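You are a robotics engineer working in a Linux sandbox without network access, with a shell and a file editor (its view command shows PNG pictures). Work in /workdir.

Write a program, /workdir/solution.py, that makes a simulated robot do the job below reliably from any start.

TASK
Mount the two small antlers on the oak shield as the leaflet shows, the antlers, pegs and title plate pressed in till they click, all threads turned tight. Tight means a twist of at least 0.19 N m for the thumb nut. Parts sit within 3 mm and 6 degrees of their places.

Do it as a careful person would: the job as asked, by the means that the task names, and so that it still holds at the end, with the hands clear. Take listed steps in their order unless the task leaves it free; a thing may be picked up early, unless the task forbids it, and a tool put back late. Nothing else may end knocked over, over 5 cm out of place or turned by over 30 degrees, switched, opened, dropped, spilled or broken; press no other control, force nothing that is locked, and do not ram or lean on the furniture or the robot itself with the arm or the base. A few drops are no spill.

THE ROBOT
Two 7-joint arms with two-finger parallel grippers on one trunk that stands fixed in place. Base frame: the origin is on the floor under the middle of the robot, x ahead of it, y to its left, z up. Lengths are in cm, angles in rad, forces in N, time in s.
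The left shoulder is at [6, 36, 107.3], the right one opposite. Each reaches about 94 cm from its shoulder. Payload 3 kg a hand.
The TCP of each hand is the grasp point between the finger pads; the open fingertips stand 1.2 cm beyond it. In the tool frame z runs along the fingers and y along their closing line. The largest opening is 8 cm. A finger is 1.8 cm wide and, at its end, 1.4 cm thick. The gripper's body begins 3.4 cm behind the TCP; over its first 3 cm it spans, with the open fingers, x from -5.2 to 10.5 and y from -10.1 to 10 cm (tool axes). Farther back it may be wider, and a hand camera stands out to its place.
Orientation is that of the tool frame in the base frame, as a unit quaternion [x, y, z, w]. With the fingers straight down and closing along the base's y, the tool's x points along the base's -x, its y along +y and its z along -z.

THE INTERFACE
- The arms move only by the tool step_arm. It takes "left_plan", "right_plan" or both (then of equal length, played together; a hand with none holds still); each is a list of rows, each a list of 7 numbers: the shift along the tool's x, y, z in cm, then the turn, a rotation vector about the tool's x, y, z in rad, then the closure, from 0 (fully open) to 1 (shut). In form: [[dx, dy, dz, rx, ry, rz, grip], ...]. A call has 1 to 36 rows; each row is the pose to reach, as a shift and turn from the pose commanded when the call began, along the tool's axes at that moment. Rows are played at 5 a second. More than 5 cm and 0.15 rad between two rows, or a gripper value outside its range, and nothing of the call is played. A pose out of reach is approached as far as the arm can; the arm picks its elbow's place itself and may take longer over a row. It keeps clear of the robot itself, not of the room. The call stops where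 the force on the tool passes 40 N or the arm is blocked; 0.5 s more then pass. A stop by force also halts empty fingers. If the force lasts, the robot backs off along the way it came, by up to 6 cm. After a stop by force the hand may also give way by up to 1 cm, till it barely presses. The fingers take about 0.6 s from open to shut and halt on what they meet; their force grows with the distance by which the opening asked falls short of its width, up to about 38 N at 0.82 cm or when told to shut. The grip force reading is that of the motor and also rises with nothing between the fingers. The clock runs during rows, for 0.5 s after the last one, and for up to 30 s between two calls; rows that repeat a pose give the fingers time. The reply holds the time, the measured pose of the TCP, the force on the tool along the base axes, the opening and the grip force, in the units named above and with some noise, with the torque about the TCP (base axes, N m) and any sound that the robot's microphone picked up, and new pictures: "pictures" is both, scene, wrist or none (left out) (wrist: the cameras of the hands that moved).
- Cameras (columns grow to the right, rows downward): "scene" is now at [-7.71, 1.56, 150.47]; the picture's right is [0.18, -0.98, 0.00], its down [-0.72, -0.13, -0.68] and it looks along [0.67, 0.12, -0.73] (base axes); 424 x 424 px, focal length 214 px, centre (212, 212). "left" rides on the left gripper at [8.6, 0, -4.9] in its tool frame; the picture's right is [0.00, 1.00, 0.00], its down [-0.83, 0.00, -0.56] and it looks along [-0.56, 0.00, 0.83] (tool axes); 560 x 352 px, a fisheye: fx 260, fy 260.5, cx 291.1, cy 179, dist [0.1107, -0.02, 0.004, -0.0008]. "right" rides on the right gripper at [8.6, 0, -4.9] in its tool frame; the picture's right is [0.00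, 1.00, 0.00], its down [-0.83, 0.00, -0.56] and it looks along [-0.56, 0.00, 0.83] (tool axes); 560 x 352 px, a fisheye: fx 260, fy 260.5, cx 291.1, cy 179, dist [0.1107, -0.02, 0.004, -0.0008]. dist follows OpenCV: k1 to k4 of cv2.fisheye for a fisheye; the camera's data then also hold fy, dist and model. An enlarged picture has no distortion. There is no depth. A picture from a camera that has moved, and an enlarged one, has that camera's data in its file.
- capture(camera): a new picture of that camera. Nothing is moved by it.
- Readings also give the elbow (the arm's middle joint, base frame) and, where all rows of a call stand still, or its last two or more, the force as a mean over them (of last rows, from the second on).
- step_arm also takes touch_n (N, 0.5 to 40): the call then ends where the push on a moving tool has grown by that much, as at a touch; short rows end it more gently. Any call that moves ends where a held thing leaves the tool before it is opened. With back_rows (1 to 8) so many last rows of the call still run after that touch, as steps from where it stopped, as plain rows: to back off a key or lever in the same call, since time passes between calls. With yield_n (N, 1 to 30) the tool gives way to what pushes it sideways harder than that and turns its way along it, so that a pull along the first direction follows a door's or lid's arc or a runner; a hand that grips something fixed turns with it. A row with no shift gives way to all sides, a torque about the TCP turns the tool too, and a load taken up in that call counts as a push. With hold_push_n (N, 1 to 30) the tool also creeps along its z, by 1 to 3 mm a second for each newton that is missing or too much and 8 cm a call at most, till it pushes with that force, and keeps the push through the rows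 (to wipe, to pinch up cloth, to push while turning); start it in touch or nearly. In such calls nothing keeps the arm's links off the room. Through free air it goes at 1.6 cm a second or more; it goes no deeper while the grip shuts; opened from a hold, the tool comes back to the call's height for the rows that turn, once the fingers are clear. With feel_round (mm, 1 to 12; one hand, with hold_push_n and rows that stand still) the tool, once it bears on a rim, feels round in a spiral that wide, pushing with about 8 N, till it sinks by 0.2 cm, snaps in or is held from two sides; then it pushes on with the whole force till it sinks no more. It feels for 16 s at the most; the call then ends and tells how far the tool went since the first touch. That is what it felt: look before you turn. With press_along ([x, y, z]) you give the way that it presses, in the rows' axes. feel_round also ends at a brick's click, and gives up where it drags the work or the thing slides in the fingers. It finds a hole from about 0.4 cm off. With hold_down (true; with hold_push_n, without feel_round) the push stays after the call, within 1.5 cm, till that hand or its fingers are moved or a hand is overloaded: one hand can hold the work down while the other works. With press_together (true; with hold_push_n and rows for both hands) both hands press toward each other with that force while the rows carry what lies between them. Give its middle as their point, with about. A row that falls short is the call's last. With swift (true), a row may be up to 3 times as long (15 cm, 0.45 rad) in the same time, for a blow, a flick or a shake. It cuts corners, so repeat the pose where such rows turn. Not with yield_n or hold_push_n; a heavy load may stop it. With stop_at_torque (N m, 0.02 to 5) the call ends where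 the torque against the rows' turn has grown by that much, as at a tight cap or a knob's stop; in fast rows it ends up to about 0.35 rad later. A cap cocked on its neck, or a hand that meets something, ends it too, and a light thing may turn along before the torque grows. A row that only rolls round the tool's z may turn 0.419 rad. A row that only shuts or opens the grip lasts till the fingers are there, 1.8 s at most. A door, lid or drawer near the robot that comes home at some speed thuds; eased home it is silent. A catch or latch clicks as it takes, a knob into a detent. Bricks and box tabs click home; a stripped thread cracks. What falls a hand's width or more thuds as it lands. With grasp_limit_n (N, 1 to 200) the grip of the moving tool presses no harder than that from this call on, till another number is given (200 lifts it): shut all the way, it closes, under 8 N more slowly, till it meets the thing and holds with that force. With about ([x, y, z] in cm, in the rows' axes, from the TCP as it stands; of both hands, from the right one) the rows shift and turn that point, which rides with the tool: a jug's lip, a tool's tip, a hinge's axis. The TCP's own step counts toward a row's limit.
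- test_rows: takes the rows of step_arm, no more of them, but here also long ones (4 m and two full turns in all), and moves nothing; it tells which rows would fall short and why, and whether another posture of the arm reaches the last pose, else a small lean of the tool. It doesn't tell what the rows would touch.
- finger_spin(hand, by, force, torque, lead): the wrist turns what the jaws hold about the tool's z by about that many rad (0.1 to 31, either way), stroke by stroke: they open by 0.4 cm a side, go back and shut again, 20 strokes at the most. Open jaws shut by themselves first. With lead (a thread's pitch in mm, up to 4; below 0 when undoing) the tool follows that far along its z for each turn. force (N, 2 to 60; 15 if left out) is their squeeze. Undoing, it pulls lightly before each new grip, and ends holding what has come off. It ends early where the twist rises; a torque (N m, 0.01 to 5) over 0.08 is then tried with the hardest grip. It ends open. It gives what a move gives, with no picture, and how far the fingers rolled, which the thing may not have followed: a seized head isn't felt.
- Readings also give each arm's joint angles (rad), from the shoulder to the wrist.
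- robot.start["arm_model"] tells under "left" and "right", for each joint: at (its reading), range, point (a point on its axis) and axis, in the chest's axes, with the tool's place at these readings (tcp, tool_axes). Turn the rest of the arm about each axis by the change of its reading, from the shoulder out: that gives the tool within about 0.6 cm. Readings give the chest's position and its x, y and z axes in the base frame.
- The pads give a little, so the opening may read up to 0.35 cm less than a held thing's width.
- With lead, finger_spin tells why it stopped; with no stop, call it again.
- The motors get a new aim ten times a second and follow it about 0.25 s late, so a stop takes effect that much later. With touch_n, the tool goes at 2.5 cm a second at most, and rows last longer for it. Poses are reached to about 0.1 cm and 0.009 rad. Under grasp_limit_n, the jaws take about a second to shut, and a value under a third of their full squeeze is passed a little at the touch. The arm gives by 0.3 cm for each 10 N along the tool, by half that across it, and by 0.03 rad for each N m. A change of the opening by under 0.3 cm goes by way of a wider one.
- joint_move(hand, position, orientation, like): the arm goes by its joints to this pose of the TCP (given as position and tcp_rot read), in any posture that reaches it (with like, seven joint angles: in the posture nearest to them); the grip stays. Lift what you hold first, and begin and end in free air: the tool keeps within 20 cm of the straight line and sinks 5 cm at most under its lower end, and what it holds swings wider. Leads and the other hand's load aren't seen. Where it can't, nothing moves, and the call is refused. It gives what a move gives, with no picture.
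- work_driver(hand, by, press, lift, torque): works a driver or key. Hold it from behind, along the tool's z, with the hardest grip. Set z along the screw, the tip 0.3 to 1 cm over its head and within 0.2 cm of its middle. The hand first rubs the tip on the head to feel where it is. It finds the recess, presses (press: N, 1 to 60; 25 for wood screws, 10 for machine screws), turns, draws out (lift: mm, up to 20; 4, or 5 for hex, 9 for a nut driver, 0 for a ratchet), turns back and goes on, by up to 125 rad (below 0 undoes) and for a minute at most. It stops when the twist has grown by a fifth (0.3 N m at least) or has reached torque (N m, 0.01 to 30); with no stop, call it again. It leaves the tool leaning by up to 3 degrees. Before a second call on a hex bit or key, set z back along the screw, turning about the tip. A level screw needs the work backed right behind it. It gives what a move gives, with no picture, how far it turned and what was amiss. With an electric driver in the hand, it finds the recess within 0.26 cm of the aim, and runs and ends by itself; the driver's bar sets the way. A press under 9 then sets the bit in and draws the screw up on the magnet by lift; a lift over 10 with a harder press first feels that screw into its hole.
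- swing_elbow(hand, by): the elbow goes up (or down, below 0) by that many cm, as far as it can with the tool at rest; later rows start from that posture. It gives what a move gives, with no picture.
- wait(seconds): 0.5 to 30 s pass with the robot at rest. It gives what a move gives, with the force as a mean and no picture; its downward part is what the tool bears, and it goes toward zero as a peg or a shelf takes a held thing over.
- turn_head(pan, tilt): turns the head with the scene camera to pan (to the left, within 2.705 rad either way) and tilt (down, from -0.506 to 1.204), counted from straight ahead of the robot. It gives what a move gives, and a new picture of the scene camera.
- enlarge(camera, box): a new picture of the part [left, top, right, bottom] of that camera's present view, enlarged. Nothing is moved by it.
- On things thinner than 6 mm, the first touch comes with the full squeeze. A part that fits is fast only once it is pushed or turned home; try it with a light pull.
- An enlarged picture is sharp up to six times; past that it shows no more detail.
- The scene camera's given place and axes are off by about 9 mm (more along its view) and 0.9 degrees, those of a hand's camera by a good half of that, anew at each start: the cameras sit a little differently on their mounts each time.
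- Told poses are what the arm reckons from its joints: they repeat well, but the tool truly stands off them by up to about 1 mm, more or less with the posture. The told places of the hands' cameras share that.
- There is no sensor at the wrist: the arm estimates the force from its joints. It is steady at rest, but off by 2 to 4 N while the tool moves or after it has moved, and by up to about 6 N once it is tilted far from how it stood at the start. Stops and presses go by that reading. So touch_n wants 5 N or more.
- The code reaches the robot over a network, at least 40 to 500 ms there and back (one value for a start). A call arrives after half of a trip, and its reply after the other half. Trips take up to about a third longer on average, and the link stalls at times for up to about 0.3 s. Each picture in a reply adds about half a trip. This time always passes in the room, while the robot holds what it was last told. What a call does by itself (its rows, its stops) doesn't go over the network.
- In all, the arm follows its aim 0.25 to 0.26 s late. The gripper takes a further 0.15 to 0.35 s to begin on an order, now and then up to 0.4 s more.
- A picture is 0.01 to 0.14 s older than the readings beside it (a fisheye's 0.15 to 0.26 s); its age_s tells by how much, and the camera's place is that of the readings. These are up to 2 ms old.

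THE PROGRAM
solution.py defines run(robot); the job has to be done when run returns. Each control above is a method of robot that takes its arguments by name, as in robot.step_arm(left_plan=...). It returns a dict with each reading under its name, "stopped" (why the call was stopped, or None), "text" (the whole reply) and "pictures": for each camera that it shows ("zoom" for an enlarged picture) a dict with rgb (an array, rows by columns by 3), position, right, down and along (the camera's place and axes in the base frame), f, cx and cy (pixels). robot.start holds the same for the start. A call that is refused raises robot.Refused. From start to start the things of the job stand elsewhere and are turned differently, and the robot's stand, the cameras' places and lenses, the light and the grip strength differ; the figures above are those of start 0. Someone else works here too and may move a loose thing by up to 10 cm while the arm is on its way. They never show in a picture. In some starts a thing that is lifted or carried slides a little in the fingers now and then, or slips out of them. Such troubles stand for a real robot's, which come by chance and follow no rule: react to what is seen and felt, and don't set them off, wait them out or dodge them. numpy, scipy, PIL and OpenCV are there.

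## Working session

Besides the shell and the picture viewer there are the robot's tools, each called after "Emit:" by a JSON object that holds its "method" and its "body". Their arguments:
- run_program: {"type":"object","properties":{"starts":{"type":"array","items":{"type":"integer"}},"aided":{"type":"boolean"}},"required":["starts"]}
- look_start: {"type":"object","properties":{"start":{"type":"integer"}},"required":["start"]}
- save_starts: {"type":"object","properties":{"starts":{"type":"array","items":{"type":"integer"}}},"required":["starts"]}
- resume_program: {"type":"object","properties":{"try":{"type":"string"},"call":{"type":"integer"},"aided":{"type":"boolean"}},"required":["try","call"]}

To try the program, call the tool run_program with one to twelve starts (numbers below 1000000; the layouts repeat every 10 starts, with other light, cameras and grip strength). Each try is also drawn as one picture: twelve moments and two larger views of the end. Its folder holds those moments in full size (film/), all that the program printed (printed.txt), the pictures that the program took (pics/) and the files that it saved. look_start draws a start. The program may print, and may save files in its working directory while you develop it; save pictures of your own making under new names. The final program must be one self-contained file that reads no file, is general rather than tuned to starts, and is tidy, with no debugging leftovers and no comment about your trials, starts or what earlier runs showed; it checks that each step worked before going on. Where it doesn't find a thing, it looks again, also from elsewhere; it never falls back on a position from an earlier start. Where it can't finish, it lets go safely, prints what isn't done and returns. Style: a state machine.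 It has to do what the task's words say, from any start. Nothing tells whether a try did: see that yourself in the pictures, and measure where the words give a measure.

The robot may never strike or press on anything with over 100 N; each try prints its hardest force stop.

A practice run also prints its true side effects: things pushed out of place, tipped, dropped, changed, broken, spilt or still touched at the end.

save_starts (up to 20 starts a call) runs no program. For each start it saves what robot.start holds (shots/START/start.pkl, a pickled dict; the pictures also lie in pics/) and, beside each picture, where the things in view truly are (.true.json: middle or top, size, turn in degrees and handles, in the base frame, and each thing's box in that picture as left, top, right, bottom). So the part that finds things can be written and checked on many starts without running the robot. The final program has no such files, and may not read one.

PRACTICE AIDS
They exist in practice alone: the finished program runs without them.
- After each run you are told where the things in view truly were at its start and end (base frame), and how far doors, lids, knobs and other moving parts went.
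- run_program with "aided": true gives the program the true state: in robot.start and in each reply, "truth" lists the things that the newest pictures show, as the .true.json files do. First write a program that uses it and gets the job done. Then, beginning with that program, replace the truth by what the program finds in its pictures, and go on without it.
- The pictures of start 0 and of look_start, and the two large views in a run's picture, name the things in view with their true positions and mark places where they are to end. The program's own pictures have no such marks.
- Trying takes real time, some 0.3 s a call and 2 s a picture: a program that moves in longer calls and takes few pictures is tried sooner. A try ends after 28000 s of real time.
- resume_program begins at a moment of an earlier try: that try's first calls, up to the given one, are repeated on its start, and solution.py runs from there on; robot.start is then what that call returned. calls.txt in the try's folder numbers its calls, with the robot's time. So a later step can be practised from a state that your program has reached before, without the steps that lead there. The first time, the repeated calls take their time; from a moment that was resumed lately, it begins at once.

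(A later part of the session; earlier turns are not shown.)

View /workdir/runs/017_start20/film.png

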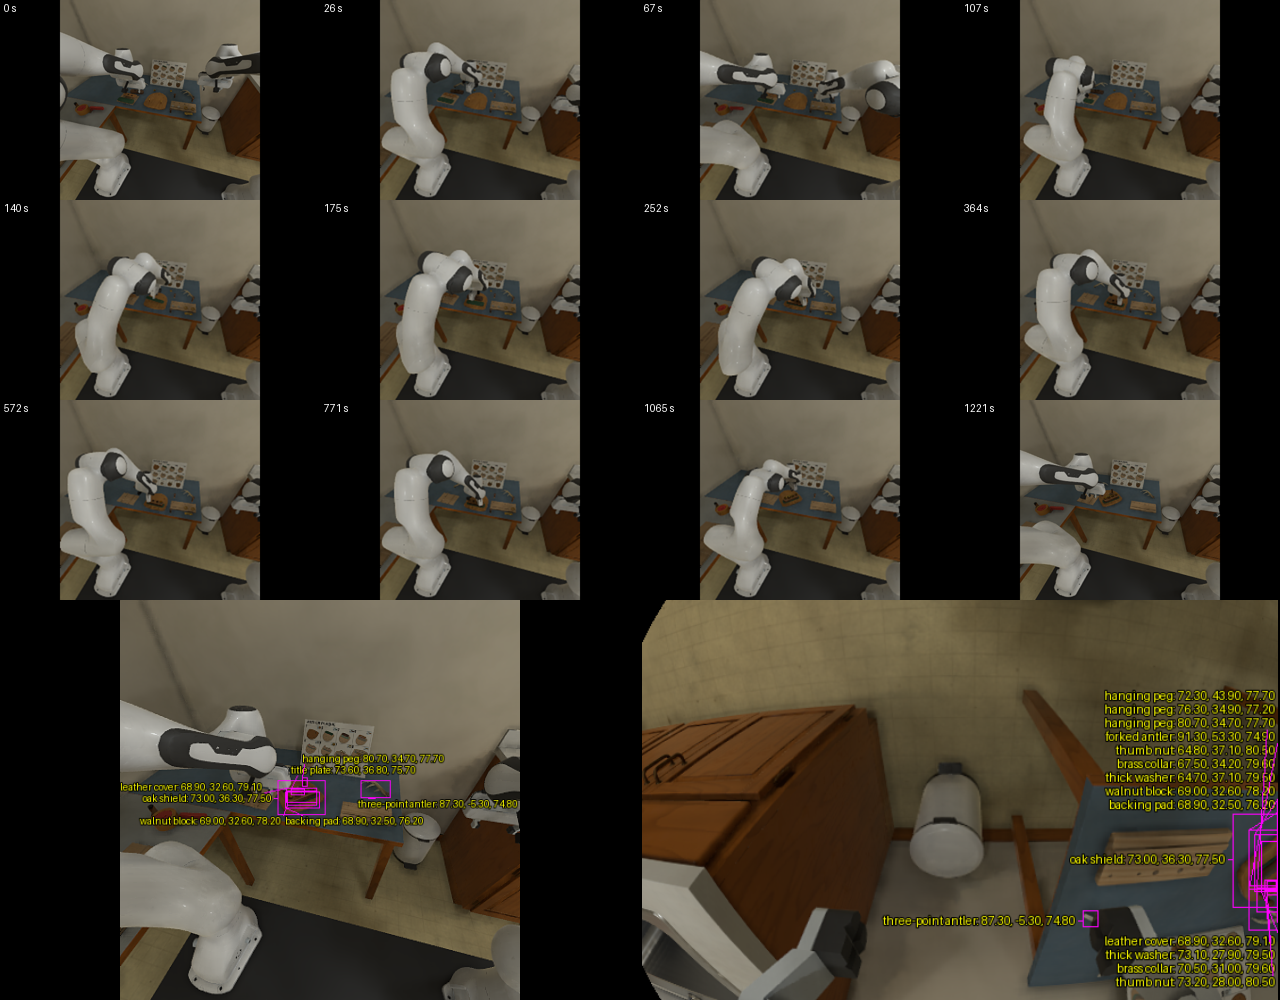

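```bash
cd /workdir/runs/017_start20 && grep -v multi trace.txt | cut -c1-250 | sed -n 150,400p | grep -v "touch_n': 8" | grep -v "\.release\|\.done"
```

```text
 148       fit washer m0.89 s0.71 d [ 0.08 -0.04  0.02] [-0.7 -0.5  0. ] err [ 0.08 -0.1   0.05] tilt 1.0/0
 148       fit shield m0.91 s0.59 d [-0.06  0.08 -0.01] [-0.1  0.1  0.2] err [ 0.03  0.19 -0.01] tilt 0.1/0
 151     l {'touch_n': 6} [64.45 32.69 82.15] w 2.25 F [ 0.9 -2.4  2.1] Tz 0.11 stopped in row 5 (left hand): TOUCH
 152     l {'hold_push_n': 8.0, 'feel_round': 4.0} [64.46 32.59 80.5 ] w 2.25 F [ 0.7 -0.5  1.9] Tz -0.02 the left tool went since the first touch: [-0.01, -0.09, -1.66] | stopped in row 3 (left hand): it sank and bears again, or is held from two sid
 153       fit washer m0.69 s0.70 d [0.02 0.02 0.01] [-0.5 -0.3  0. ] err [ 0.05 -0.02  0.03] tilt 0.5/0
 153       fit washer m0.76 s0.75 d [0.05 0.06 0.03] [-0.4 -0.5  0.1] err [0.08 0.02 0.05] tilt 0.6/0
 153       fit shield m0.74 s0.54 d [-0.01  0.04  0.02] [-0.1  0.   0.1] err [0.01 0.23 0.02] tilt 0.1/0
 153       fit shield m0.74 s0.54 d [-0.01  0.04  0.02] [-0.1  0.   0.1] err [0.01 0.23 0.02] tilt 0.1/0
 154     l {'grasp_limit_n': 200.0} [64.47 32.58 80.5 ] w 3.15 F [ 1.6 -0.3  0.3] Tz 0.0 
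 155 == washer.check tries 0 t 283.5
 156       fit shield m0.97 s0.67 d [ 0.05 -0.06  0.06] [ 0.   0.2 -0.2] err [0.06 0.17 0.06] tilt 0.2/0
 156       fit washer m1.00 s0.71 d [0.02 0.01 0.13] [-0.1  0.1 -0. ] err [0.03 0.1  0.13] tilt 0.2/0
 156       fit washer m0.97 s0.77 d [ 0.01  0.03 -0.66] [ 0.2  0.  -0. ] err [0.01 0.12 0.19] tilt 0.2/0
 156 == nut.choose tries 0 t None
 156    plan left 0.7 w 2.4 at [86.37 33.68 74.03] G [0.12 0.   1.58] [-0.26  0.   -0.97] spot None 0.4 s
 156 == nut.pick tries 0 t None
 158       fit nut m0.98 s1.00 d [-0.08  0.09 -0.  ] [-0. -0.  0.] err [-0.12  0.18  0.03] tilt 0.1/0
 158       fit forked antler m0.80 s0.46 d [-0.13  0.02 -0.02] [0.2 0.2 0.6] 
 161       fit nut m0.97 s1.00 d [ 0.11 -0.05  0.  ] [-0.  -0.1 -0. ] err [-0.01  0.12  0.03] tilt 0.1/0
 163       fit nut m0.91 s1.00 d [-0.01 -0.01  0.  ] [ 0.1  0.2 -0. ] err [-0.02  0.12  0.04] tilt 0.1/0
 164     l {'grasp_limit_n': 20} [86.34 33.79 75.6 ] w 2.44 F [-1.   1.1  0.8] Tz -0.1 
 164 == nut.insert tries 0 t 295.3
 166       fit nut m0.92 s0.86 d [0.01 0.1  0.01] [ 0.2  0.2 -0. ] err [0.05 0.06 0.09] tilt 0.3/1
 166       fit shield m0.73 s0.62 d [ 0.05 -0.02  0.03] [ 0.2  0.2 -0.1] err [0.09 0.15 0.03] tilt 0.3/0
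 166       fit shield m0.73 s0.62 d [ 0.05 -0.02  0.03] [ 0.2  0.2 -0.1] err [0.09 0.15 0.03] tilt 0.3/0
 169     l {'touch_n': 6} [63.42 20.25 81.92] w 2.44 F [-1.2  0.2  1. ] Tz -0.15 stopped in row 6 (left hand): TOUCH
 170       fit nut m0.92 s0.83 d [0.04 0.02 0.03] [ 0.3  0.3 -0. ] err [0.05 0.08 0.07] tilt 0.5/0
 170       fit shield m0.75 s0.53 d [ 0.04 -0.01  0.04] [ 0.1  0.2 -0.1] err [0.12 0.05 0.04] tilt 0.2/0
 170       fit shield m0.75 s0.53 d [ 0.04 -0.01  0.04] [ 0.1  0.2 -0.1] err [0.12 0.05 0.04] tilt 0.2/0
 171     l {'grasp_limit_n': 200.0} [63.42 20.25 81.92] w 3.15 F [-0.8  0.3  0.8] Tz -0.14 
 172 == nut.check tries 0 t 307.6
 173       fit shield m0.86 s0.66 d [-0.12  0.    0.05] [ 0.1  0.2 -0.2] err [-0.02  0.06  0.05] tilt 0.2/0
 173       fit nut m0.96 s1.00 d [0.02 0.   0.12] [0.2 0.6 0. ] err [-0.07  0.17  0.12] tilt 0.6/0
 173       fit nut m0.97 s1.00 d [ 0.02  0.01 -0.22] [0.1 0.4 0. ] err [-0.08  0.17  0.13] tilt 0.4/0
 173 == nut.screw tries 0 t None
 175       fit shield m0.83 s0.58 d [ 0.03 -0.07  0.03] [0.1 0.2 0.2] err [ 0.01 -0.    0.03] tilt 0.2/0
 178     l {'by': 13.0, 'force': 20, 'torque': 0.25, 'lead': 1.0} [63.27 20.08 82.13] w 3.74 F [-0.1 -0.9  0.3] Tz 0.05 fingers rolled: 13.003 | strokes: 6
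 179       fit shield m0.93 s0.42 d [-0.02 -0.23  0.05] [ 0.2  0.2 -0.7] err [ 0.17 -0.02  0.05] tilt 0.3/0
 183     l {'by': 13.0, 'force': 20, 'torque': 0.25, 'lead': 1.0} [63.18 20.04 82.07] w 3.77 F [ 0.6  1.3 -1. ] Tz -0.05 fingers rolled: 13.003 | strokes: 6
 184       fit shield m0.88 s0.43 d [-0.03 -0.07  0.07] [ 0.1  0.2 -0.5] err [ 0.12 -0.09  0.07] tilt 0.3/0
 186     l {'by': 13.0, 'force': 20, 'torque': 0.25, 'lead': 1.0} [62.95 19.91 82.27] w 3.8 F [ 2.1 -2.  -0.2] Tz 0.1 fingers rolled: 12.793 | strokes: 7 | stopped: the twist at the wrist rose to the torque asked for
 188       fit shield m0.96 s0.61 d [-0.17 -0.11  0.01] [ 0.1  0.2 -0.9] err [ 0.14 -0.09  0.01] tilt 0.2/0
 188       fit nut m0.97 s1.00 d [ 0.02  0.   -0.48] [ 0.2  0.2 -0. ] err [0.09 0.04 0.12] tilt 0.3/0
 188       fit nut m0.97 s1.00 d [ 0.02  0.01 -0.8 ] [ 0.1  0.2 -0. ] err [0.09 0.05 0.15] tilt 0.2/0
 188 == nut.choose tries 0 t None
 188    plan left 2.5 w 2.4 at [89.5  14.28 73.98] G [-0.35  0.    1.76] [ 0.5   0.   -0.87] spot None 0.1 s
 188 == nut.pick tries 0 t None
 190       fit nut m1.00 s1.00 d [-0.23 -0.01  0.  ] [-0. -0.  0.] err [-0.13  0.07 -0.02] tilt 0.1/0
 190       fit three-point antler m0.87 s0.64 d [-0.09 -0.06  0.  ] [ 0.1 -0.   0.3] 
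 190       fit peg m0.00 s0.00 d [0. 0. 0.] [0. 0. 0.] err [ 0.04 -0.02 -0.01] tilt 0.2/0
 193       fit nut m0.98 s1.00 d [ 0.   -0.06  0.  ] [-0.   0.1  0. ] err [-0.13  0.01 -0.02] tilt 0.1/0
 195       fit nut m0.86 s1.00 d [-0.02  0.03  0.01] [ 0.  0. -0.] err [-0.15  0.04 -0.01] tilt 0.0/0
 196     l {'grasp_limit_n': 20} [88.92 14.26 75.7 ] w 2.42 F [-0.1  0.1  1.2] Tz -0.12 
 196 == nut.insert tries 0 t 499.7
 198       fit nut m0.87 s0.89 d [0.1  0.01 0.03] [-0.2  0.1 -0.1] err [ 0.1  -0.23 -0.04] tilt 0.1/1
 198       fit shield m0.94 s0.40 d [-0.   -0.08 -0.01] [-0.   0.1  0.1] err [ 0.13 -0.16 -0.01] tilt 0.1/0
 201     l {'touch_n': 6} [64.47 31.97 82.09] w 2.41 F [ 3.1 -3.5  2.2] Tz 0.26 
 202       fit nut m0.91 s0.84 d [-0.    0.04  0.05] [-0. -0. -0.] err [ 0.08 -0.13  0.02] tilt 0.3/1
 202       fit shield m0.87 s0.37 d [ 0.03  0.01 -0.01] [-0.   0.1  0.1] err [ 0.15 -0.14 -0.01] tilt 0.1/0
 203     l {'grasp_limit_n': 200.0} [64.43 32.05 82.09] w 3.11 F [ 2.6 -0.2  1.5] Tz 0.38 
 204 == nut.check tries 0 t 512.9
 205       fit shield m0.99 s0.67 d [-0.02 -0.01 -0.04] [ 0.   0.2 -0. ] err [ 0.12 -0.16 -0.04] tilt 0.2/0
 205       fit nut m1.00 s1.00 d [ 0.01 -0.03  0.11] [1.  0.2 0. ] err [ 0.04 -0.17  0.11] tilt 1.0/0
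 205       fit nut m1.00 s1.00 d [ 0.   -0.03 -0.07] [ 1.   0.1 -0. ] err [ 0.04 -0.18  0.28] tilt 1.1/0
 205 == nut.screw tries 0 t None
 207       fit shield m0.88 s0.75 d [-0.04  0.21  0.05] [-0.   0.2  0.1] err [0.07 0.05 0.05] tilt 0.2/0
 211     l {'by': 13.0, 'force': 20, 'torque': 0.25, 'lead': 1.0} [64.26 32.38 82.04] w 3.74 F [ 0.5 -1.2 -0.3] Tz 0.02 fingers rolled: 13.003 | strokes: 6
 212       fit shield m0.80 s0.55 d [-0.02 -0.04  0.05] [0.  0.2 0.3] err [0.13 0.01 0.05] tilt 0.2/0
 214     l {'by': 13.0, 'force': 20, 'torque': 0.25, 'lead': 1.0} [64.14 32.41 81.98] w 3.81 F [-0.2 -0.7  1.9] Tz -0.06 fingers rolled: 13.003 | strokes: 6
 215       fit shield m0.75 s0.55 d [-0.05  0.07  0.03] [0.  0.2 0.5] err [ 0.17 -0.02  0.03] tilt 0.2/0
 215       fit shield m0.76 s0.54 d [-0.05  0.07  0.03] [0.  0.2 0.5] err [ 0.17 -0.02  0.03] tilt 0.2/0
 217     l {'by': 13.0, 'force': 20, 'torque': 0.25, 'lead': 1.0} [64.01 32.55 82.  ] w 3.87 F [ 1.1 -1.  -0.4] Tz -0.07 fingers rolled: 13.003 | strokes: 6
 218       fit shield m0.79 s0.55 d [-0.07  0.11  0.03] [0.  0.2 0.2] err [ 0.09 -0.01  0.03] tilt 0.2/0
 218       fit shield m0.78 s0.55 d [-0.07  0.11  0.03] [0.  0.2 0.2] err [ 0.09 -0.01  0.03] tilt 0.2/0
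 222     l {'by': 13.0, 'force': 20, 'torque': 0.25, 'lead': 1.0} [63.97 32.57 82.16] w 3.87 F [ 0.5 -1.3  0.2] Tz -0.08 fingers rolled: 8.151 | strokes: 5 | stopped: the twist at the wrist rose to the torque asked for
 224       fit shield m0.93 s1.00 d [-0.01  0.02  0.  ] [ 0.1  0.1 -0.3] err [0.17 0.01 0.  ] tilt 0.1/0
 224       fit nut m0.95 s1.00 d [ 0.   -0.01 -0.45] [ 0.5 -0.1 -0. ] err [0.08 0.04 0.15] tilt 0.5/0
 224       fit nut m0.95 s1.00 d [ 0.01 -0.   -0.77] [ 0.4 -0.1 -0. ] err [0.08 0.04 0.18] tilt 0.4/0
 224 == collar.choose tries 0 t None
 224    plan left 0.9 w 3.5 at [64.23 -4.03 76.3 ] G [0.   0.   1.25] [ 0.  0. -1.] spot None 0.7 s
 224 == collar.pick tries 0 t None
 226       fit collar m0.98 s0.98 d [ 0.16 -0.07  0.  ] [-0.1 -0.  -0. ] err [ 0.1 -0.   0. ] tilt 0.2/0
 226       fit plate m1.00 s1.00 d [ 0.14 -0.09  0.03] [-0.1  0.3 -0.2] err [ 0.09 -0.01  0.09] tilt 0.4/0
 226       fit collar m0.98 s0.98 d [ 0.15 -0.13  0.01] [-0.3  0.1 -0. ] err [ 0.07 -0.04  0.02] tilt 0.4/0
 226       fit peg m0.94 s0.63 d [ 0.26 -0.13  0.01] [-0.1 -0.2 -0. ] err [ 0.2  -0.11 -0.01] tilt 0.2/0
 229       fit collar m0.98 s0.98 d [-0.08 -0.02  0.01] [-0.3 -0.  -0. ] err [ 0.02 -0.02  0.01] tilt 0.5/0
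 231       fit collar m0.96 s0.98 d [ 0.03 -0.08  0.02] [-0.3  0.  -0. ] err [ 0.05 -0.1   0.03] tilt 0.8/0
 232     l {'grasp_limit_n': 20} [64.32 -4.07 77.54] w 3.33 F [ 1.  -0.2  0.8] Tz 0.09 
 232 == collar.insert tries 0 t 746.9
 234       fit collar m0.84 s0.84 d [ 0.14 -0.11  0.04] [-0.  -0.1  0.1] err [ 0.12 -0.14  0.06] tilt 0.3/1
 234       fit shield m0.82 s1.00 d [-0.06  0.    0.06] [ 0.1  0.2 -0.2] err [0.1  0.02 0.06] tilt 0.2/0
 237     l {'touch_n': 6} [63.03 24.35 81.21] w 3.33 F [-0.6 -0.1  0.3] Tz -0.05 stopped in row 4 (left hand): TOUCH
 238     l {'hold_push_n': 8.0, 'feel_round': 4.0} [62.85 23.25 80.47] w 3.33 F [0.7 0.  8.7] Tz 0.02 the left tool went since the first touch: [-0.24, -1.03, -0.05]
 239       fit collar m0.91 s0.84 d [ 0.05 -0.    0.04] [-1.3 -0.7  0. ] err [ 0.14 -0.16 -0.01] tilt 1.5/0
 239       fit shield m0.40 s0.81 d [-0.22 -0.39  0.03] [-0.1  0.  -0.7] err [0.17 0.33 0.03] tilt 0.1/0
 239       fit shield m0.79 s0.92 d [-0.25 -0.72  0.09] [0.  0.3 1.8] err [0.15 0.   0.09] tilt 0.3/0
 240     l {'grasp_limit_n': 200.0} [62.85 23.27 80.47] w 4.22 F [-0.6 -0.7 -0.1] Tz 0.03 
 241 == collar.check tries 0 t 775.9
 242       fit shield m0.93 s1.00 d [0.02 0.03 0.07] [0.  0.2 0.1] err [0.15 0.03 0.07] tilt 0.2/0
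 242       fit collar m1.00 s0.54 d [ 0.01 -0.02  0.21] [0.5 0.4 0. ] err [0.04 0.08 0.21] tilt 0.6/0
 242       fit collar m0.99 s1.00 d [-0.01 -0.01 -0.13] [0.  0.1 0. ] err [0.03 0.1  0.24] tilt 0.1/0
 243     l {'grasp_limit_n': 200.0} [62.61 23.18 89.08] w 2.54 F [ 0.  -1.2  0.2] Tz -0.1 
 245     l {'touch_n': 10} [62.98 23.4  81.08] w 2.54 F [ 0.3 -0.6  1.4] Tz -0.04 stopped in row 13 (left hand): TOUCH
 247     l {'grasp_limit_n': 200.0} [62.92 23.35 90.04] w 5.03 F [ 0.1 -0.4  1.2] Tz -0.02 
 248       fit shield m0.94 s1.00 d [-0.02 -0.03  0.04] [ 0.1  0.2 -0. ] err [ 0.12 -0.    0.04] tilt 0.2/0
 248       fit collar m1.00 s0.54 d [ 0.03 -0.01  0.23] [0.8 0.8 0. ] err [0.04 0.07 0.23] tilt 1.1/0
 248       fit collar m0.98 s1.00 d [ 0.02  0.   -0.12] [ 0.3  0.4 -0. ] err [0.03 0.08 0.26] tilt 0.5/0
 249     l {'grasp_limit_n': 200.0} [62.92 23.35 90.04] w 2.54 F [0.  0.3 1. ] Tz -0.02 
 251     l {'touch_n': 10} [62.98 23.36 81.1 ] w 2.54 F [-0.3 -1.7  1.4] Tz -0.01 stopped in row 13 (left hand): TOUCH
 253     l {'grasp_limit_n': 200.0} [62.95 23.38 90.03] w 5.03 F [ 1.7  0.  -1. ] Tz -0.12 
 254       fit shield m0.92 s1.00 d [0.01 0.   0.03] [0.1 0.2 0. ] err [0.12 0.   0.03] tilt 0.2/0
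 254       fit collar m1.00 s0.54 d [ 0.04 -0.01  0.23] [0.8 0.9 0. ] err [0.04 0.08 0.23] tilt 1.2/0
 254       fit collar m0.98 s1.00 d [ 0.03  0.01 -0.1 ] [0.2 0.4 0. ] err [0.03 0.09 0.27] tilt 0.4/0
 254 PRINT check: the collar does not sit right
 254 == collar.recover tries 1 t None
 255     l {'grasp_limit_n': 200.0} [62.95 23.38 90.03] w 6.03 F [ 1.5 -0.1 -1.3] Tz -0.11 
 256 == collar.choose tries 1 t 798.5
 262    plan left 0.9 w 3.5 at [62.99 23.29 79.36] G [0.   0.   1.25] [ 0.  0. -1.] spot None 11.1 s
 262 == collar.pick tries 1 t None
 264       fit collar m1.00 s0.54 d [ 0.02 -0.   -0.  ] [-0.  0. -0.] err [ 0.11 -0.01  0.06] tilt 0.0/0
 268       fit collar m1.00 s0.54 d [ 0.01 -0.02  0.  ] [-0.1  0.  -0. ] err [ 0.13 -0.03  0.07] tilt 0.1/0
 270       fit collar m1.00 s0.54 d [-0.01 -0.02  0.  ] [-0.   0.1 -0. ] err [ 0.11 -0.05  0.07] tilt 0.2/0
 271     l {'grasp_limit_n': 20} [63.01 23.23 80.64] w 3.33 F [ 0.  -0.9  2.4] Tz 0.08 
 271 == collar.insert tries 1 t 827.5
 273       fit collar m0.94 s0.84 d [ 0.03  0.04 -0.  ] [ 0.1  0.1 -0. ] err [ 0.05 -0.07  0.13] tilt 0.2/0
 273       fit shield m0.85 s1.00 d [-0.05 -0.01  0.03] [ 0.1  0.2 -0.2] err [ 0.06 -0.    0.03] tilt 0.2/0
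 276     l {'touch_n': 6} [62.78 23.35 81.27] w 3.33 F [ 0.4 -0.4  0.3] Tz 0.08 stopped in row 4 (left hand): TOUCH
 277     l {'hold_push_n': 8.0, 'feel_round': 4.0} [62.77 23.36 80.49] w 3.33 F [-0.5 -2.3  1. ] Tz -0.05 the left tool went since the first touch: [-0.09, 0.04, -0.11] | stopped in row 3 (left hand): it sank and bears again, or is held from two side
 278       fit collar m0.92 s0.84 d [ 0.1  -0.12  0.04] [-0.9 -0.3  0. ] err [ 0.1  -0.12 -0.02] tilt 1.0/0
 278       fit shield m0.79 s0.95 d [-0.09 -0.05  0.05] [ 0.1  0.3 -0.1] err [0.16 0.05 0.05] tilt 0.3/0
 278       fit shield m0.79 s0.92 d [-0.09 -0.04  0.05] [ 0.1  0.3 -0.1] err [0.15 0.06 0.05] tilt 0.3/0
 279     l {'grasp_limit_n': 200.0} [62.78 23.37 80.49] w 4.22 F [ 0.2 -0.3  0.7] Tz 0.03 
 280 == collar.check tries 1 t 844.6
 281       fit shield m0.93 s1.00 d [-0.02 -0.01  0.04] [0.  0.2 0. ] err [0.12 0.05 0.04] tilt 0.2/0
 281       fit collar m1.00 s0.54 d [0.1  0.06 0.15] [-0.3  0.8 -0. ] err [-0.01  0.01  0.15] tilt 0.9/0
 281       fit collar m0.98 s0.61 d [ 0.09  0.06 -0.21] [-0.1  0.4 -0. ] err [-0.02  0.01  0.16] tilt 0.4/0
 281 == collar.choose tries 0 t None
 281    plan left 0.9 w 3.5 at [ 64.32 -10.81  76.3 ] G [0.   0.   1.25] [ 0.  0. -1.] spot None 0.4 s
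 281 == collar.pick tries 0 t None
 283       fit collar m0.98 s0.98 d [ 0.05 -0.1   0.  ] [-0.2  0.   0. ] err [-0.03 -0.01  0.01] tilt 0.3/0
 283       fit plate m1.00 s1.00 d [ 0.03 -0.09  0.01] [0.1 0.3 0. ] err [-0.03 -0.01  0.06] tilt 0.4/0
 283       fit peg m0.90 s1.00 d [ 0.15 -0.08  0.01] [-0.  -0.2 -0. ] err [ 0.1  -0.05 -0.01] tilt 0.2/0
 285       fit collar m0.99 s0.98 d [ 0.01 -0.01  0.01] [-0.3  0.   0. ] err [-0.02 -0.02  0.02] tilt 0.6/0
 287       fit collar m0.96 s0.98 d [ 0.03 -0.1   0.02] [-0.3  0.   0. ] err [ 0.   -0.12  0.03] tilt 0.9/0
 288     l {'grasp_limit_n': 20} [ 64.37 -10.89  77.47] w 3.43 F [ 0.2 -1.9  0.4] Tz -0.05 
 288 == collar.insert tries 0 t 856.1
 290       fit collar m0.88 s0.87 d [ 0.14 -0.09  0.04] [-0.1 -0.1  0.1] err [ 0.13 -0.15 -0.04] tilt 0.2/1
 290       fit shield m0.86 s1.00 d [-0.04 -0.01  0.06] [ 0.1  0.2 -0.1] err [0.07 0.03 0.06] tilt 0.2/0
 293     l {'touch_n': 6} [63.01 27.95 80.86] w 3.43 F [ 0.2  0.1 -0.2] Tz -0.09 stopped in row 6 (left hand): TOUCH
 294     l {'hold_push_n': 8.0, 'feel_round': 4.0} [63.03 27.7  80.51] w 3.43 F [ 0.4 -2.  -1.8] Tz -0.03 the left tool went since the first touch: [-0.03, -0.2, -0.28] | stopped in row 3 (left hand): it sank and bears again, or is held from two side
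 295       fit collar m0.94 s0.87 d [ 0.   -0.02  0.03] [-1.  -0.6 -0. ] err [ 0.17 -0.11  0.03] tilt 1.2/1
 295       fit shield m0.77 s1.00 d [ 0.06 -0.04  0.05] [0.1 0.2 0.2] err [0.11 0.   0.05] tilt 0.2/0
 295       fit shield m0.78 s1.00 d [ 0.05 -0.04  0.05] [0.1 0.2 0.2] err [0.11 0.   0.05] tilt 0.2/0
 296     l {'grasp_limit_n': 200.0} [63.03 27.69 80.51] w 4.22 F [ 0.1 -2.  -1.1] Tz 0.0 
 297 == collar.check tries 0 t 876.2
 298       fit shield m0.89 s1.00 d [-0.   -0.    0.04] [0.1 0.2 0.1] err [0.1  0.   0.04] tilt 0.2/0
 298       fit collar m1.00 s0.54 d [ 0.03 -0.    0.24] [0.7 0.8 0. ] err [0.06 0.07 0.24] tilt 1.1/0
 298       fit collar m0.98 s1.00 d [ 0.02  0.01 -0.09] [0.2 0.4 0. ] err [0.05 0.09 0.29] tilt 0.4/0
 299     l {'grasp_limit_n': 200.0} [63.05 27.66 89.49] w 2.54 F [0.1 0.5 0. ] Tz 0.08 
 301     l {'touch_n': 10} [63.1  27.72 81.08] w 2.54 F [ 1.3 -1.1  0.1] Tz 0.0 stopped in row 13 (left hand): TOUCH
 303     l {'grasp_limit_n': 200.0} [62.98 27.79 90.07] w 5.03 F [ 0.8 -0.9 -0.9] Tz -0.03 
 304       fit shield m0.91 s1.00 d [ 0.03 -0.02  0.03] [0.1 0.1 0. ] err [ 0.11 -0.01  0.03] tilt 0.2/0
 304       fit collar m1.00 s0.54 d [ 0.07 -0.04  0.14] [0.5 0.8 0. ] err [0.01 0.03 0.14] tilt 0.9/0
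 304       fit collar m0.94 s0.59 d [ 0.07 -0.03 -0.21] [0.1 0.3 0. ] err [0.01 0.03 0.17] tilt 0.4/0
 304 == plate.choose tries 0 t None
 304    plan left 0.4 w 7.2 at [58.44 -7.12 74.01] G [0.   0.   2.47] [ 0.  0. -1.] spot None 0.2 s
 304 == plate.pick tries 0 t None
 306       fit plate m1.00 s1.00 d [-0.   -0.06 -0.  ] [ 0.  -0.  -0.2] err [-0.06  0.02  0.05] tilt 0.1/0
 308       fit plate m1.00 s1.00 d [-0.09 -0.06  0.01] [-0.1  0.3  0.1] err [-0.15 -0.04  0.06] tilt 0.4/0
 310       fit plate m0.97 s1.00 d [-0.04 -0.02  0.02] [-0.1  0.5  0.3] err [-0.19 -0.06  0.08] tilt 0.9/0
 311     l {'grasp_limit_n': 30} [58.37 -7.25 76.47] w 7.11 F [ 0.5 -0.5  1.2] Tz 0.05 
 311 == plate.insert tries 0 t 898.1
 314       fit plate m0.94 s0.77 d [ 0.07 -0.01  0.  ] [-0.2 -0.2  0.1] err [ 0.18 -0.08  0.  ] tilt 0.3/1
 314       fit shield m0.64 s0.94 d [-0.01  0.07  0.05] [-0.   0.3 -0.1] err [0.1  0.06 0.05] tilt 0.3/0
 314       fit shield m0.64 s0.94 d [-0.01  0.07  0.05] [-0.   0.3 -0.1] err [0.1  0.06 0.05] tilt 0.3/0
 317     l {'touch_n': 6} [69.02 25.05 78.43] w 7.11 F [-0.2  0.8  0.4] Tz -0.09 stopped in row 5 (left hand): TOUCH
 318     l {'hold_push_n': 8.0, 'feel_round': 4.0} [69.15 25.   77.23] w 7.11 F [ 0.8 -0.6  0.2] Tz -0.06 the left tool went since the first touch: [0.1, -0.07, -1.2] | heard: snap | stopped in row 3 (left hand): it sank and bears again, or is held f
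 319       fit plate m0.54 s0.76 d [0.01 0.   0.01] [-0.  -3.6 -0.2] err [ 0.14 -0.1  -0.08] tilt 4.3/0
 319       fit plate m0.75 s0.82 d [-0.31  0.01  0.15] [ 2.3 28.4 -0.2] err [-0.18 -0.1   0.07] tilt 27.8/0
 319       fit shield m0.55 s0.55 d [0.06 0.01 0.04] [-0.   0.2  0. ] err [0.14 0.08 0.04] tilt 0.2/0
 319       fit shield m0.50 s0.55 d [ 0.08 -0.06  0.05] [ 0.   0.2 -0.7] err [0.16 0.   0.05] tilt 0.2/0
 320     l {} [69.18 24.99 79.22] w 7.11 F [-0.2  1.1  0.6] Tz -0.16 heard: pop
 321       fit plate m0.75 s0.75 d [-0.03 -0.   -0.  ] [-0.2 -0.2  0.2] err [-0.18 -0.11  0.16] tilt 27.6/0
 321       fit plate m0.83 s0.97 d [-1.35  0.14 -0.04] [0.  2.6 0.3] err [-1.5   0.03  0.12] tilt 30.5/0
 321       fit shield m0.61 s0.88 d [-0.02  0.01  0.05] [-0.   0.3  0.1] err [0.16 0.08 0.05] tilt 0.3/0
 321       fit shield m0.61 s0.88 d [-0.02  0.01  0.05] [-0.   0.3  0.1] err [0.16 0.08 0.05] tilt 0.3/0
 321 PRINT insert: the shield is not where it was
 321 == plate.recover tries 1 t None
 321 == plate.set_down tries 1 t None
 324       fit plate m0.83 s0.90 d [ 0.28  0.06 -0.07] [ 0.6 -3.1 -0. ] err [ 1.56  0.32 -0.76] tilt 3.1/30
 324       fit plate m0.47 s0.94 d [-0.24 -0.09  0.28] [ 0.5 -2.5  0.8] err [ 1.04  0.16 -0.4 ] tilt 2.5/30
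 327     l {'touch_n': 5} [69.77 25.01 78.15] w 7.11 F [ 2.7 -1.4 -0.3] Tz -0.03 stopped in row 3 (left hand): TOUCH
 328     l {'grasp_limit_n': 200.0} [69.77 25.   78.16] w 7.9 F [ 0.2 -2.9 -0.3] Tz -0.1 
 329     l {} [73.98 26.27 84.7 ] w 7.9 F [ 1.8 -2.2  0.5] Tz -0.05 left hand out of reach, approached as far as the arm can: row 8 (row 8: the arm is stretched; short by 1.1 cm and 0.0 rad)
 330       fit plate m0.42 s1.00 d [ 0.02 -0.22 -0.  ] [ 0.  -0.   0.4] err [ 1.42  0.08 -1.85] tilt 0.0/49
 330       fit plate m0.44 s1.00 d [-1.52 -0.63  0.02] [-0.1  0.5  0.2] err [-0.12 -0.33 -1.83] tilt 0.5/49
 330 == plate.choose tries 2 t None
 344    plan left 1.6 w 7.2 at [68.18 24.59 75.98] G [ 0.   -0.35  2.41] [-0.    0.34 -0.94] spot None 39.6 s
 344 == plate.pick tries 2 t None
 347       fit plate m0.92 s1.00 d [0.4  0.15 0.  ] [ 0.1 -0.4  0.1] err [ 0.1   0.01 -0.17] tilt 48.8/49
 349       fit plate m0.92 s1.00 d [0.06 0.13 0.  ] [0.  0.3 0.2] err [ 0.16  0.14 -0.16] tilt 49.1/49
 351       fit plate m0.97 s1.00 d [-0.    0.03  0.01] [ 0.1 -0.3  0. ] err [ 0.16  0.17 -0.16] tilt 48.7/49
 352     l {'grasp_limit_n': 30} [70.25 25.3  77.87] w 7.11 F [ 3.  -1.9 -0.4] Tz -0.07 
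 352 == plate.insert tries 2 t 985.4
 355       fit plate m0.92 s0.76 d [ 0.21 -0.01 -0.11] [ 0.3 -0.2  0.2] err [ 0.01 -0.03  0.04] tilt 0.3/0
 355       fit shield m0.86 s0.79 d [-0.06 -0.05  0.02] [ 0.  -0.1  0.1] err [0.02 0.01 0.02] tilt 0.1/0
 358     l {'touch_n': 6} [69.15 25.05 77.59] w 7.11 F [ 2.  -0.9 -0.5] Tz 0.12 
```

```bash
cd /workdir/runs/017_start20 && grep -v multi trace.txt | cut -c1-250 | sed -n 401,580p | grep -v "touch_n': 8" | grep -v "\.release\|\.done"
```

```text
 359       fit plate m0.84 s0.76 d [ 0.02 -0.01 -0.02] [-0.   1.9 -0.1] err [ 0.02 -0.05  0.  ] tilt 2.0/1
 359       fit shield m0.78 s0.50 d [-0.   -0.03  0.05] [-0.  -0.1 -0.1] err [ 0.03 -0.02  0.05] tilt 0.1/0
 359       fit shield m0.77 s0.52 d [ 0.02 -0.08  0.05] [ 0.1 -0.1 -0.5] err [ 0.05 -0.07  0.05] tilt 0.1/0
 359 == plate.push_home tries 2 t None
 360     l {'touch_n': 20} [69.18 25.   77.48] w 7.11 F [ 0.  -1.8  1.8] Tz -0.06 stopped in row 9 (left hand): TOUCH
 361     l {'touch_n': 27} [69.18 24.97 77.45] w 7.12 F [ 0.5 -1.  -1. ] Tz -0.07 stopped in row 6 (left hand): TOUCH
 362     l {'touch_n': 34} [69.2  24.97 77.45] w 7.11 F [-3.2 -1.   3.8] Tz 0.05 stopped in row 11 (left hand): TOUCH
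 363     l {'grasp_limit_n': 200.0} [69.19 24.97 77.45] w 7.9 F [ 0.1 -0.5  0.7] Tz 0.02 
 364 == plate.check tries 2 t 1009.3
 365       fit shield m0.91 s1.00 d [0.11 0.03 0.03] [ 0. -0. -0.] err [0.04 0.   0.03] tilt 0.0/0
 365       fit plate m0.99 s1.00 d [ 0.01 -0.02  0.03] [ 0.2 -0.  -0.1] err [-0.   -0.08  0.08] tilt 0.2/0
 365       fit plate m0.99 s1.00 d [ 0.01 -0.02 -0.57] [ 0.1  0.  -0.1] err [ 0.   -0.08  0.08] tilt 0.1/0
 366     l {'grasp_limit_n': 200.0} [72.35 24.79 85.8 ] w 0.0 F [ 1.5 -1.   0.1] Tz -0.01 
 369     l {'touch_n': 28} [69.15 25.09 77.69] w 0.0 F [-12.    2.5  24.4] Tz 0.09 heard: snap
 371     l {'grasp_limit_n': 200.0} [69.08 25.03 85.53] w 4.97 F [ 1.1 -1.  -0.7] Tz 0.01 
 372       fit shield m0.85 s1.00 d [0.03 0.1  0.02] [0.  0.2 0.1] err [0.07 0.1  0.02] tilt 0.2/0
 372       fit plate m1.00 s1.00 d [ 0.01 -0.01 -0.06] [ 0.5  1.1 -0.1] err [ 0.02  0.03 -0.11] tilt 1.2/0
 372       fit plate m1.00 s1.00 d [ 0.01 -0.01 -0.64] [ 0.5  1.1 -0.1] err [ 0.01  0.03 -0.09] tilt 1.2/0
 372 == peg.choose tries 0 t None
 372    plan left 0.0 w 2.35 at [56.93  9.56 74.07] G [0.  0.  5.1] [ 0.  0. -1.] spot None 1.4 s
 372 == peg.pick tries 0 t None
 374       fit peg m0.74 s1.00 d [ 0.04 -0.01 -0.  ] [ 0. -0.  0.] err [0.06 0.04 0.02] tilt 0.1/0
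 374       fit peg m0.74 s1.00 d [ 0.04 -0.01 -0.  ] [ 0. -0.  0.] err [0.06 0.04 0.02] tilt 0.1/0
 377       fit peg m0.81 s1.00 d [-0.   -0.07 -0.  ] [-0.  0.  0.] err [ 0.06 -0.03  0.01] tilt 0.1/0
 379       fit peg m0.83 s1.00 d [ 0.02  0.   -0.  ] [-0.1 -0.  -0. ] err [ 0.08 -0.03  0.01] tilt 0.1/0
 380     l {'grasp_limit_n': 200} [56.99  9.45 79.21] w 2.25 F [ 0.4 -1.3  0.8] Tz -0.03 
 380 == peg.insert tries 0 t 1038.2
 382       fit peg m0.65 s0.86 d [0.06 0.01 0.02] [-0.6 -0.6 -0. ] err [0.07 0.02 0.02] tilt 0.9/1
 382       fit peg m0.80 s0.86 d [0.02 0.1  0.11] [-1.6 -0.6 -0.1] err [0.04 0.11 0.11] tilt 1.6/1
 382       fit shield m0.80 s1.00 d [ 0.05 -0.04 -0.06] [ 0.   0.3 -0.1] err [ 0.11  0.06 -0.06] tilt 0.3/0
 385     l {'touch_n': 6} [72.36 18.51 80.53] w 2.24 F [ 1.2 -0.8 -2.4] Tz 0.12 stopped in row 6 (left hand): TOUCH
 386     l {'hold_push_n': 8.0, 'feel_round': 4.0} [72.02 18.41 79.69] w 2.24 F [ 1.5  0.7 -0.4] Tz 0.19 the left tool went since the first touch: [-0.45, 0.03, -0.69] | heard: snap | stopped in row 3 (left hand): it sank and bears again, or is held 
 387       fit peg m0.40 s0.85 d [ 0.28 -0.41  0.02] [-4.2 -2.8  0.1] err [ 0.18 -0.45 -0.13] tilt 5.0/4
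 387       fit peg m0.49 s0.98 d [ 0.2  -0.21  0.21] [-7.5 -3.7 -0. ] err [ 0.1  -0.25  0.06] tilt 8.4/4
 387 PRINT insert: the peg is not in the hand as it was
 387 == peg.recover tries 1 t None
 387 == peg.set_down tries 1 t None
 388     l {} [80.55 35.03 81.56] w 2.24 F [-0.8 -0.2 -1.9] Tz 0.03 heard: pop
 389       fit peg m0.37 s0.87 d [ 0.13 -0.09  0.02] [1.  0.9 0. ] err [-0.06 -0.1  -0.15] tilt 1.4/5
 389       fit peg m0.53 s0.90 d [0.03 0.16 0.2 ] [ 4.  -0.3 -0.2] err [-0.16  0.15  0.02] tilt 4.1/5
 389       fit forked antler m0.83 s0.22 d [ 0.03  0.07 -0.  ] [0.1 0.1 0.7] 
 392     l {'touch_n': 5} [80.59 34.89 80.34] w 2.25 F [-0.2 -0.1  2.7] Tz 0.0 stopped in row 2 (left hand): TOUCH
 393     l {'grasp_limit_n': 200.0} [80.61 34.9  80.21] w 3.06 F [ 1.6 -0.7  0.2] Tz -0.24 
 395       fit peg m0.30 s1.00 d [-0.31 -0.27  0.  ] [ 0.1 -0.1  0. ] err [ 1.29  2.03 -0.25] tilt 0.1/86
 395       fit peg m0.51 s1.00 d [ 0.29 -0.96  0.  ] [-0.  0. -0.] err [ 1.89  1.34 -0.25] tilt 0.1/86
 395 == peg.choose tries 2 t None
 401    plan left 0.0 w 2.35 at [79.05  8.68 74.04] G [-0.01  0.    5.1 ] [ 0.09  0.   -1.  ] spot None 16.0 s
 401 == peg.pick tries 2 t None
 403       fit peg m0.80 s1.00 d [ 0.02  0.01 -0.  ] [ 0.  -0.1  0. ] err [ 0.06 -0.01 -0.01] tilt 0.3/0
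 403       fit peg m0.80 s1.00 d [ 0.02  0.01 -0.  ] [ 0.  -0.1  0. ] err [ 0.06 -0.01 -0.01] tilt 0.3/0
 405       fit peg m0.86 s1.00 d [ 0.05  0.01 -0.  ] [-0. -0. -0.] err [ 0.11  0.   -0.02] tilt 0.3/0
 408       fit peg m0.87 s1.00 d [-0.02  0.   -0.  ] [-0.3  0.1 -0. ] err [ 0.09  0.01 -0.02] tilt 0.3/0
 409     l {'grasp_limit_n': 200} [79.08  8.73 79.12] w 2.24 F [ 1.7 -2.4 -1.3] Tz 0.06 
 409 == peg.insert tries 2 t 1101.0
 411       fit peg m0.67 s0.85 d [ 0.08 -0.07  0.03] [-1.2 -0.3 -0. ] err [ 0.11 -0.07 -0.04] tilt 1.3/2
 411       fit peg m0.82 s0.87 d [-0.    0.11  0.22] [-2.5  0.5 -0.1] err [0.03 0.11 0.15] tilt 2.5/2
 411       fit shield m0.07 s1.00 d [-0.05 -0.24  0.01] [-0.   0.   0.3] err [ -4.66 -11.37   0.01] tilt 0.0/0
 411       fit shield m0.07 s0.48 d [-1.26  1.17  0.04] [-0.   0.  -5.6] err [-5.87 -9.97  0.04] tilt 0.0/0
 411 PRINT insert: the shield is not where it was
 411 == peg.recover tries 3 t None
 411 == peg.set_down tries 3 t None
 413       fit peg m0.84 s0.87 d [-0.01  0.01  0.01] [-0.  0. -0.] err [0.   0.12 0.2 ] tilt 0.2/2
 416     l {'touch_n': 5} [72.95 17.45 79.12] w 2.24 F [ 1.1 -0.2  1.8] Tz -0.05 stopped in row 8 (left hand): TOUCH
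 417     l {'grasp_limit_n': 200.0} [72.95 17.45 79.13] w 3.03 F [ 0.1 -0.5  2.5] Tz -0.03 
 419       fit peg m0.85 s1.00 d [ 0.02 -0.19  0.  ] [ 0.  -0.1 -0. ] err [ 0.12 -0.09 -0.05] tilt 0.1/0
 419 == peg.choose tries 4 t None
 425    plan left 0.0 w 2.35 at [73.02 17.52 74.  ] G [0.  0.  5.1] [ 0.  0. -1.] spot None 18.6 s
 425 == peg.pick tries 4 t None
 427       fit peg m0.76 s1.00 d [-0.    0.04 -0.  ] [ 0. -0.  0.] err [ 0.12 -0.05 -0.05] tilt 0.1/0
 427       fit peg m0.76 s1.00 d [-0.    0.04 -0.  ] [ 0. -0.  0.] err [ 0.12 -0.05 -0.05] tilt 0.1/0
 429       fit peg m0.77 s1.00 d [-0.   -0.01  0.  ] [-0.  0. -0.] err [ 0.12 -0.06 -0.05] tilt 0.0/0
 429       fit peg m0.77 s1.00 d [-0.   -0.01  0.  ] [-0.  0. -0.] err [ 0.12 -0.06 -0.05] tilt 0.0/0
 431       fit peg m0.77 s1.00 d [ 0.04 -0.06  0.01] [0.  0.1 0. ] err [ 0.15 -0.12 -0.04] tilt 0.1/0
 431       fit peg m0.77 s1.00 d [ 0.04 -0.06  0.01] [0.  0.1 0. ] err [ 0.15 -0.12 -0.04] tilt 0.1/0
 432     l {'grasp_limit_n': 200} [73.03 17.52 79.11] w 2.24 F [-0.1 -1.2 -0.9] Tz 0.1 
 432 == peg.insert tries 4 t 1145.0
 434       fit peg m0.57 s0.85 d [0.02 0.03 0.02] [0.4 0.5 0. ] err [ 0.14 -0.07 -0.03] tilt 0.6/2
 434       fit peg m0.61 s0.86 d [-0.33  0.38  0.19] [3.2 6.3 0. ] err [-0.22  0.28  0.14] tilt 7.1/2
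 434       fit shield m0.88 s1.00 d [0.06 0.   0.01] [-0.2  0.1 -0.1] err [0.15 0.02 0.01] tilt 0.2/0
 437       fit peg m0.59 s0.90 d [-0.14  0.27  0.09] [7.6 5.6 0. ] err [0.04 0.06 0.16] tilt 9.3/14
 437       fit peg m0.63 s0.92 d [-0.39  0.47  0.23] [12.9 10.   0.1] err [-0.21  0.26  0.3 ] tilt 16.1/14
 437       fit shield m0.86 s1.00 d [0.   0.01 0.03] [-0.2  0.1 -0.1] err [0.14 0.02 0.03] tilt 0.2/0
 439       fit peg m0.84 s0.88 d [ 0.19 -0.17  0.02] [-3.3 -3.8  0.1] err [-0.11  0.21  0.12] tilt 4.7/2
 439       fit peg m0.84 s0.87 d [ 0.14 -0.13  0.06] [-3.8 -4.7  0.2] err [-0.16  0.25  0.16] tilt 5.7/2
 439       fit shield m0.80 s1.00 d [-0.03  0.08 -0.01] [-0.2  0.1  0. ] err [ 0.1   0.1  -0.01] tilt 0.2/0
 439       fit shield m0.80 s1.00 d [-0.03  0.08 -0.01] [-0.2  0.1  0. ] err [ 0.1   0.1  -0.01] tilt 0.2/0
 442       fit peg m0.84 s0.88 d [-0.02  0.05 -0.02] [-0.1 -0.4 -0. ] err [-0.11  0.24  0.19] tilt 0.4/3
 442       fit shield m0.82 s1.00 d [0.01 0.03 0.02] [-0.2  0.1  0.1] err [0.1  0.11 0.02] tilt 0.2/0
 445     l {'touch_n': 6} [80.68 34.53 80.35] w 2.24 F [ 0.8 -1.8  0.2] Tz 0.02 stopped in row 7 (left hand): TOUCH
 446       fit peg m0.67 s0.88 d [ 0.   -0.    0.01] [ 0.3  0.3 -0. ] err [-0.14  0.21  0.14] tilt 0.5/3
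 446       fit peg m0.66 s0.86 d [-0.02  0.01  0.03] [ 0.2  0.3 -0. ] err [-0.16  0.23  0.16] tilt 0.4/3
 446       fit shield m0.80 s1.00 d [-0.02  0.01  0.04] [-0.2  0.1  0. ] err [0.07 0.11 0.04] tilt 0.2/0
 446 == peg.push_home tries 4 t None
 447     l {'touch_n': 20} [80.89 34.47 80.07] w 2.24 F [-1.8 -2.6 17.5] Tz 0.05 
 448     l {'touch_n': 27} [80.99 34.54 79.41] w 2.29 F [-3.3  0.2 26.6] Tz 0.07 heard: snap
 449     l {'grasp_limit_n': 200.0} [80.93 34.58 79.02] w 3.06 F [ 0.3 -0.2 -0.8] Tz -0.06 
 450 == peg.check tries 4 t 1170.8
 451       fit shield m0.85 s1.00 d [ 0.07 -0.05 -0.01] [-0.1  0.2 -0.2] err [ 0.13  0.05 -0.01] tilt 0.2/0
 451       fit peg m0.78 s0.58 d [0.09 0.06 0.05] [-0.8  1.2  0. ] err [-0.03  0.09 -0.  ] tilt 1.5/3
 451       fit peg m0.81 s0.72 d [ 0.06  0.08 -0.48] [-1.   0.8  0. ] err [-0.06  0.11  0.07] tilt 1.3/3
 451 == peg.choose tries 0 t None
 451    plan left 1.1 w 2.35 at [ 76.74 -10.27  74.03] G [-0.03  0.    5.09] [ 0.34  0.   -0.94] spot None 0.7 s
 451 == peg.pick tries 0 t None
 453       fit peg m0.85 s1.00 d [0.09 0.06 0.  ] [-0.4 -0.   0. ] err [ 0.04  0.08 -0.02] tilt 0.3/0
 453       fit three-point antler m0.92 s0.62 d [0.13 0.05 0.  ] [0.  0.1 0.2] 
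 456       fit peg m0.93 s1.00 d [ 0.01 -0.04 -0.  ] [ 0.1 -0.2  0. ] err [ 0.05  0.05 -0.02] tilt 0.3/0
 458       fit peg m0.90 s1.00 d [ 0.06 -0.03  0.02] [-0.  0. -0.] err [ 0.11  0.02 -0.  ] tilt 0.3/0
 459     l {'grasp_limit_n': 200} [ 76.83 -10.25  79.15] w 2.25 F [-0.6 -0.2  0.8] Tz 0.0 
 459 == peg.insert tries 0 t 1183.2
 461       fit peg m0.62 s0.84 d [0.02 0.03 0.01] [-0.1 -0.7 -0. ] err [0.11 0.01 0.  ] tilt 0.6/2
 461       fit peg m0.83 s0.90 d [-0.18  0.05  0.14] [-1.5 -1.9 -0.3] err [-0.1   0.03  0.14] tilt 2.2/2
 461       fit shield m0.82 s1.00 d [-0.11  0.03  0.01] [-0.1  0.2  0.3] err [0.01 0.08 0.01] tilt 0.3/0
 464       fit peg m0.74 s0.88 d [-0.28  0.09 -0.01] [ 0.4  3.6 -0.2] err [-0.36  0.06  0.11] tilt 3.8/2
 464       fit peg m0.75 s0.97 d [-0.34  0.1   0.04] [-0.3  3.6 -0.3] err [-0.42  0.07  0.16] tilt 3.8/2
 464       fit shield m0.78 s1.00 d [0.07 0.03 0.  ] [-0.1  0.1  0.1] err [0.07 0.1  0.  ] tilt 0.2/0
 464       fit shield m0.79 s1.00 d [0.08 0.03 0.  ] [-0.1  0.1  0.1] err [0.08 0.1  0.  ] tilt 0.2/0
 467       fit peg m0.75 s0.85 d [ 0.3  -0.07  0.05] [-0.7 -3.8  0. ] err [-0.08  0.05  0.09] tilt 3.9/2
 467       fit peg m0.82 s0.85 d [ 0.19 -0.1   0.11] [-0.7 -4.6  0.1] err [-0.18  0.02  0.15] tilt 4.7/2
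 467       fit shield m0.78 s1.00 d [ 0.01 -0.05  0.04] [-0.1  0.1 -0. ] err [0.08 0.04 0.04] tilt 0.2/0
 467       fit shield m0.78 s1.00 d [ 0.01 -0.05  0.04] [-0.1  0.1 -0. ] err [0.08 0.04 0.04] tilt 0.2/0
 470       fit peg m0.86 s0.88 d [-0.01  0.02 -0.  ] [ 0.3 -0.3 -0. ] err [-0.26  0.01  0.2 ] tilt 0.5/3
 470       fit shield m0.80 s1.00 d [ 0.02 -0.    0.01] [-0.1  0.2 -0. ] err [0.09 0.03 0.01] tilt 0.2/0
 473     l {'touch_n': 6} [72.62 43.79 81.03] w 2.25 F [-1.5  1.   0.4] Tz 0.02 stopped in row 4 (left hand): TOUCH
 474     l {'hold_push_n': 8.0, 'feel_round': 4.0} [72.62 43.8  80.33] w 2.24 F [0.2 0.1 3.1] Tz 0.01 the left tool went since the first touch: [0.0, -0.01, -0.62] | stopped in row 3 (left hand): it sank and bears again, or is held from two sides; cp
 475       fit peg m0.73 s0.88 d [-0.    0.    0.01] [-0.   0.7  0. ] err [-0.15  0.03  0.23] tilt 0.9/5
 475       fit peg m0.72 s0.84 d [-0.07 -0.    0.06] [-0.1  0.3  0. ] err [-0.22  0.02  0.28] tilt 0.6/5
 475       fit shield m0.80 s1.00 d [-0.01  0.02  0.05] [-0.2  0.1  0.1] err [0.07 0.05 0.05] tilt 0.2/0
 475 == peg.push_home tries 0 t None
 476     l {'touch_n': 20} [72.98 43.84 80.12] w 2.22 F [ 0.2  1.4 20.8] Tz 0.09 
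 477     l {'touch_n': 27} [72.92 43.87 78.98] w 2.26 F [-5.8 -1.1 30.2] Tz -0.01 heard: snap
 478     l {'grasp_limit_n': 200.0} [72.83 43.9  78.95] w 3.06 F [-1.4 -1.8 -0.2] Tz 0.05 
 479 == peg.check tries 0 t 1214.4
 480       fit shield m0.88 s1.00 d [0.01 0.01 0.01] [-0.2  0.2 -0.2] err [0.08 0.05 0.01] tilt 0.2/0
 480       fit peg m0.82 s0.67 d [ 0.05 -0.    0.29] [0.1 0.9 0. ] err [-0.09  0.01  0.24] tilt 0.9/3
 480       fit peg m0.85 s0.81 d [ 0.05 -0.01 -0.33] [ 0.   1.1 -0. ] err [-0.09  0.01  0.22] tilt 1.1/3
 480 == peg.choose tries 0 t None
 480 PRINT choose: no hand can bring the peg to its place
 480 == peg.recover tries 1 t None
 480 == peg.choose tries 1 t None
 480 PRINT choose: no hand can bring the peg to its place
 480 == peg.recover tries 2 t None
 480 == peg.choose tries 2 t None
 480 PRINT choose: no hand can bring the peg to its place
 480 == peg.recover tries 3 t None
 480 == peg.choose tries 3 t None
 480 PRINT choose: no hand can bring the peg to its place
 480 == peg.recover tries 4 t None
 480 == peg.choose tries 4 t None
 480 PRINT choose: no hand can bring the peg to its place
 480 == peg.recover tries 5 t None
 480 == peg.choose tries 5 t None
 480 PRINT choose: no hand can bring the peg to its place
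 480 == peg.recover tries 6 t None
 480 == peg.choose tries 6 t None
 480 PRINT choose: no hand can bring the peg to its place
 480 == peg.recover tries 7 t None
 480 == peg.choose tries 7 t None
 480 PRINT choose: no hand can bring the peg to its place
 480 == peg.recover tries 8 t None
 480 == peg.choose tries 8 t None
 480 PRINT choose: no hand can bring the peg to its place
 480 == peg.finish tries 9 t None
 480 PRINT not mounted: peg, forked antler, three-point antler
```

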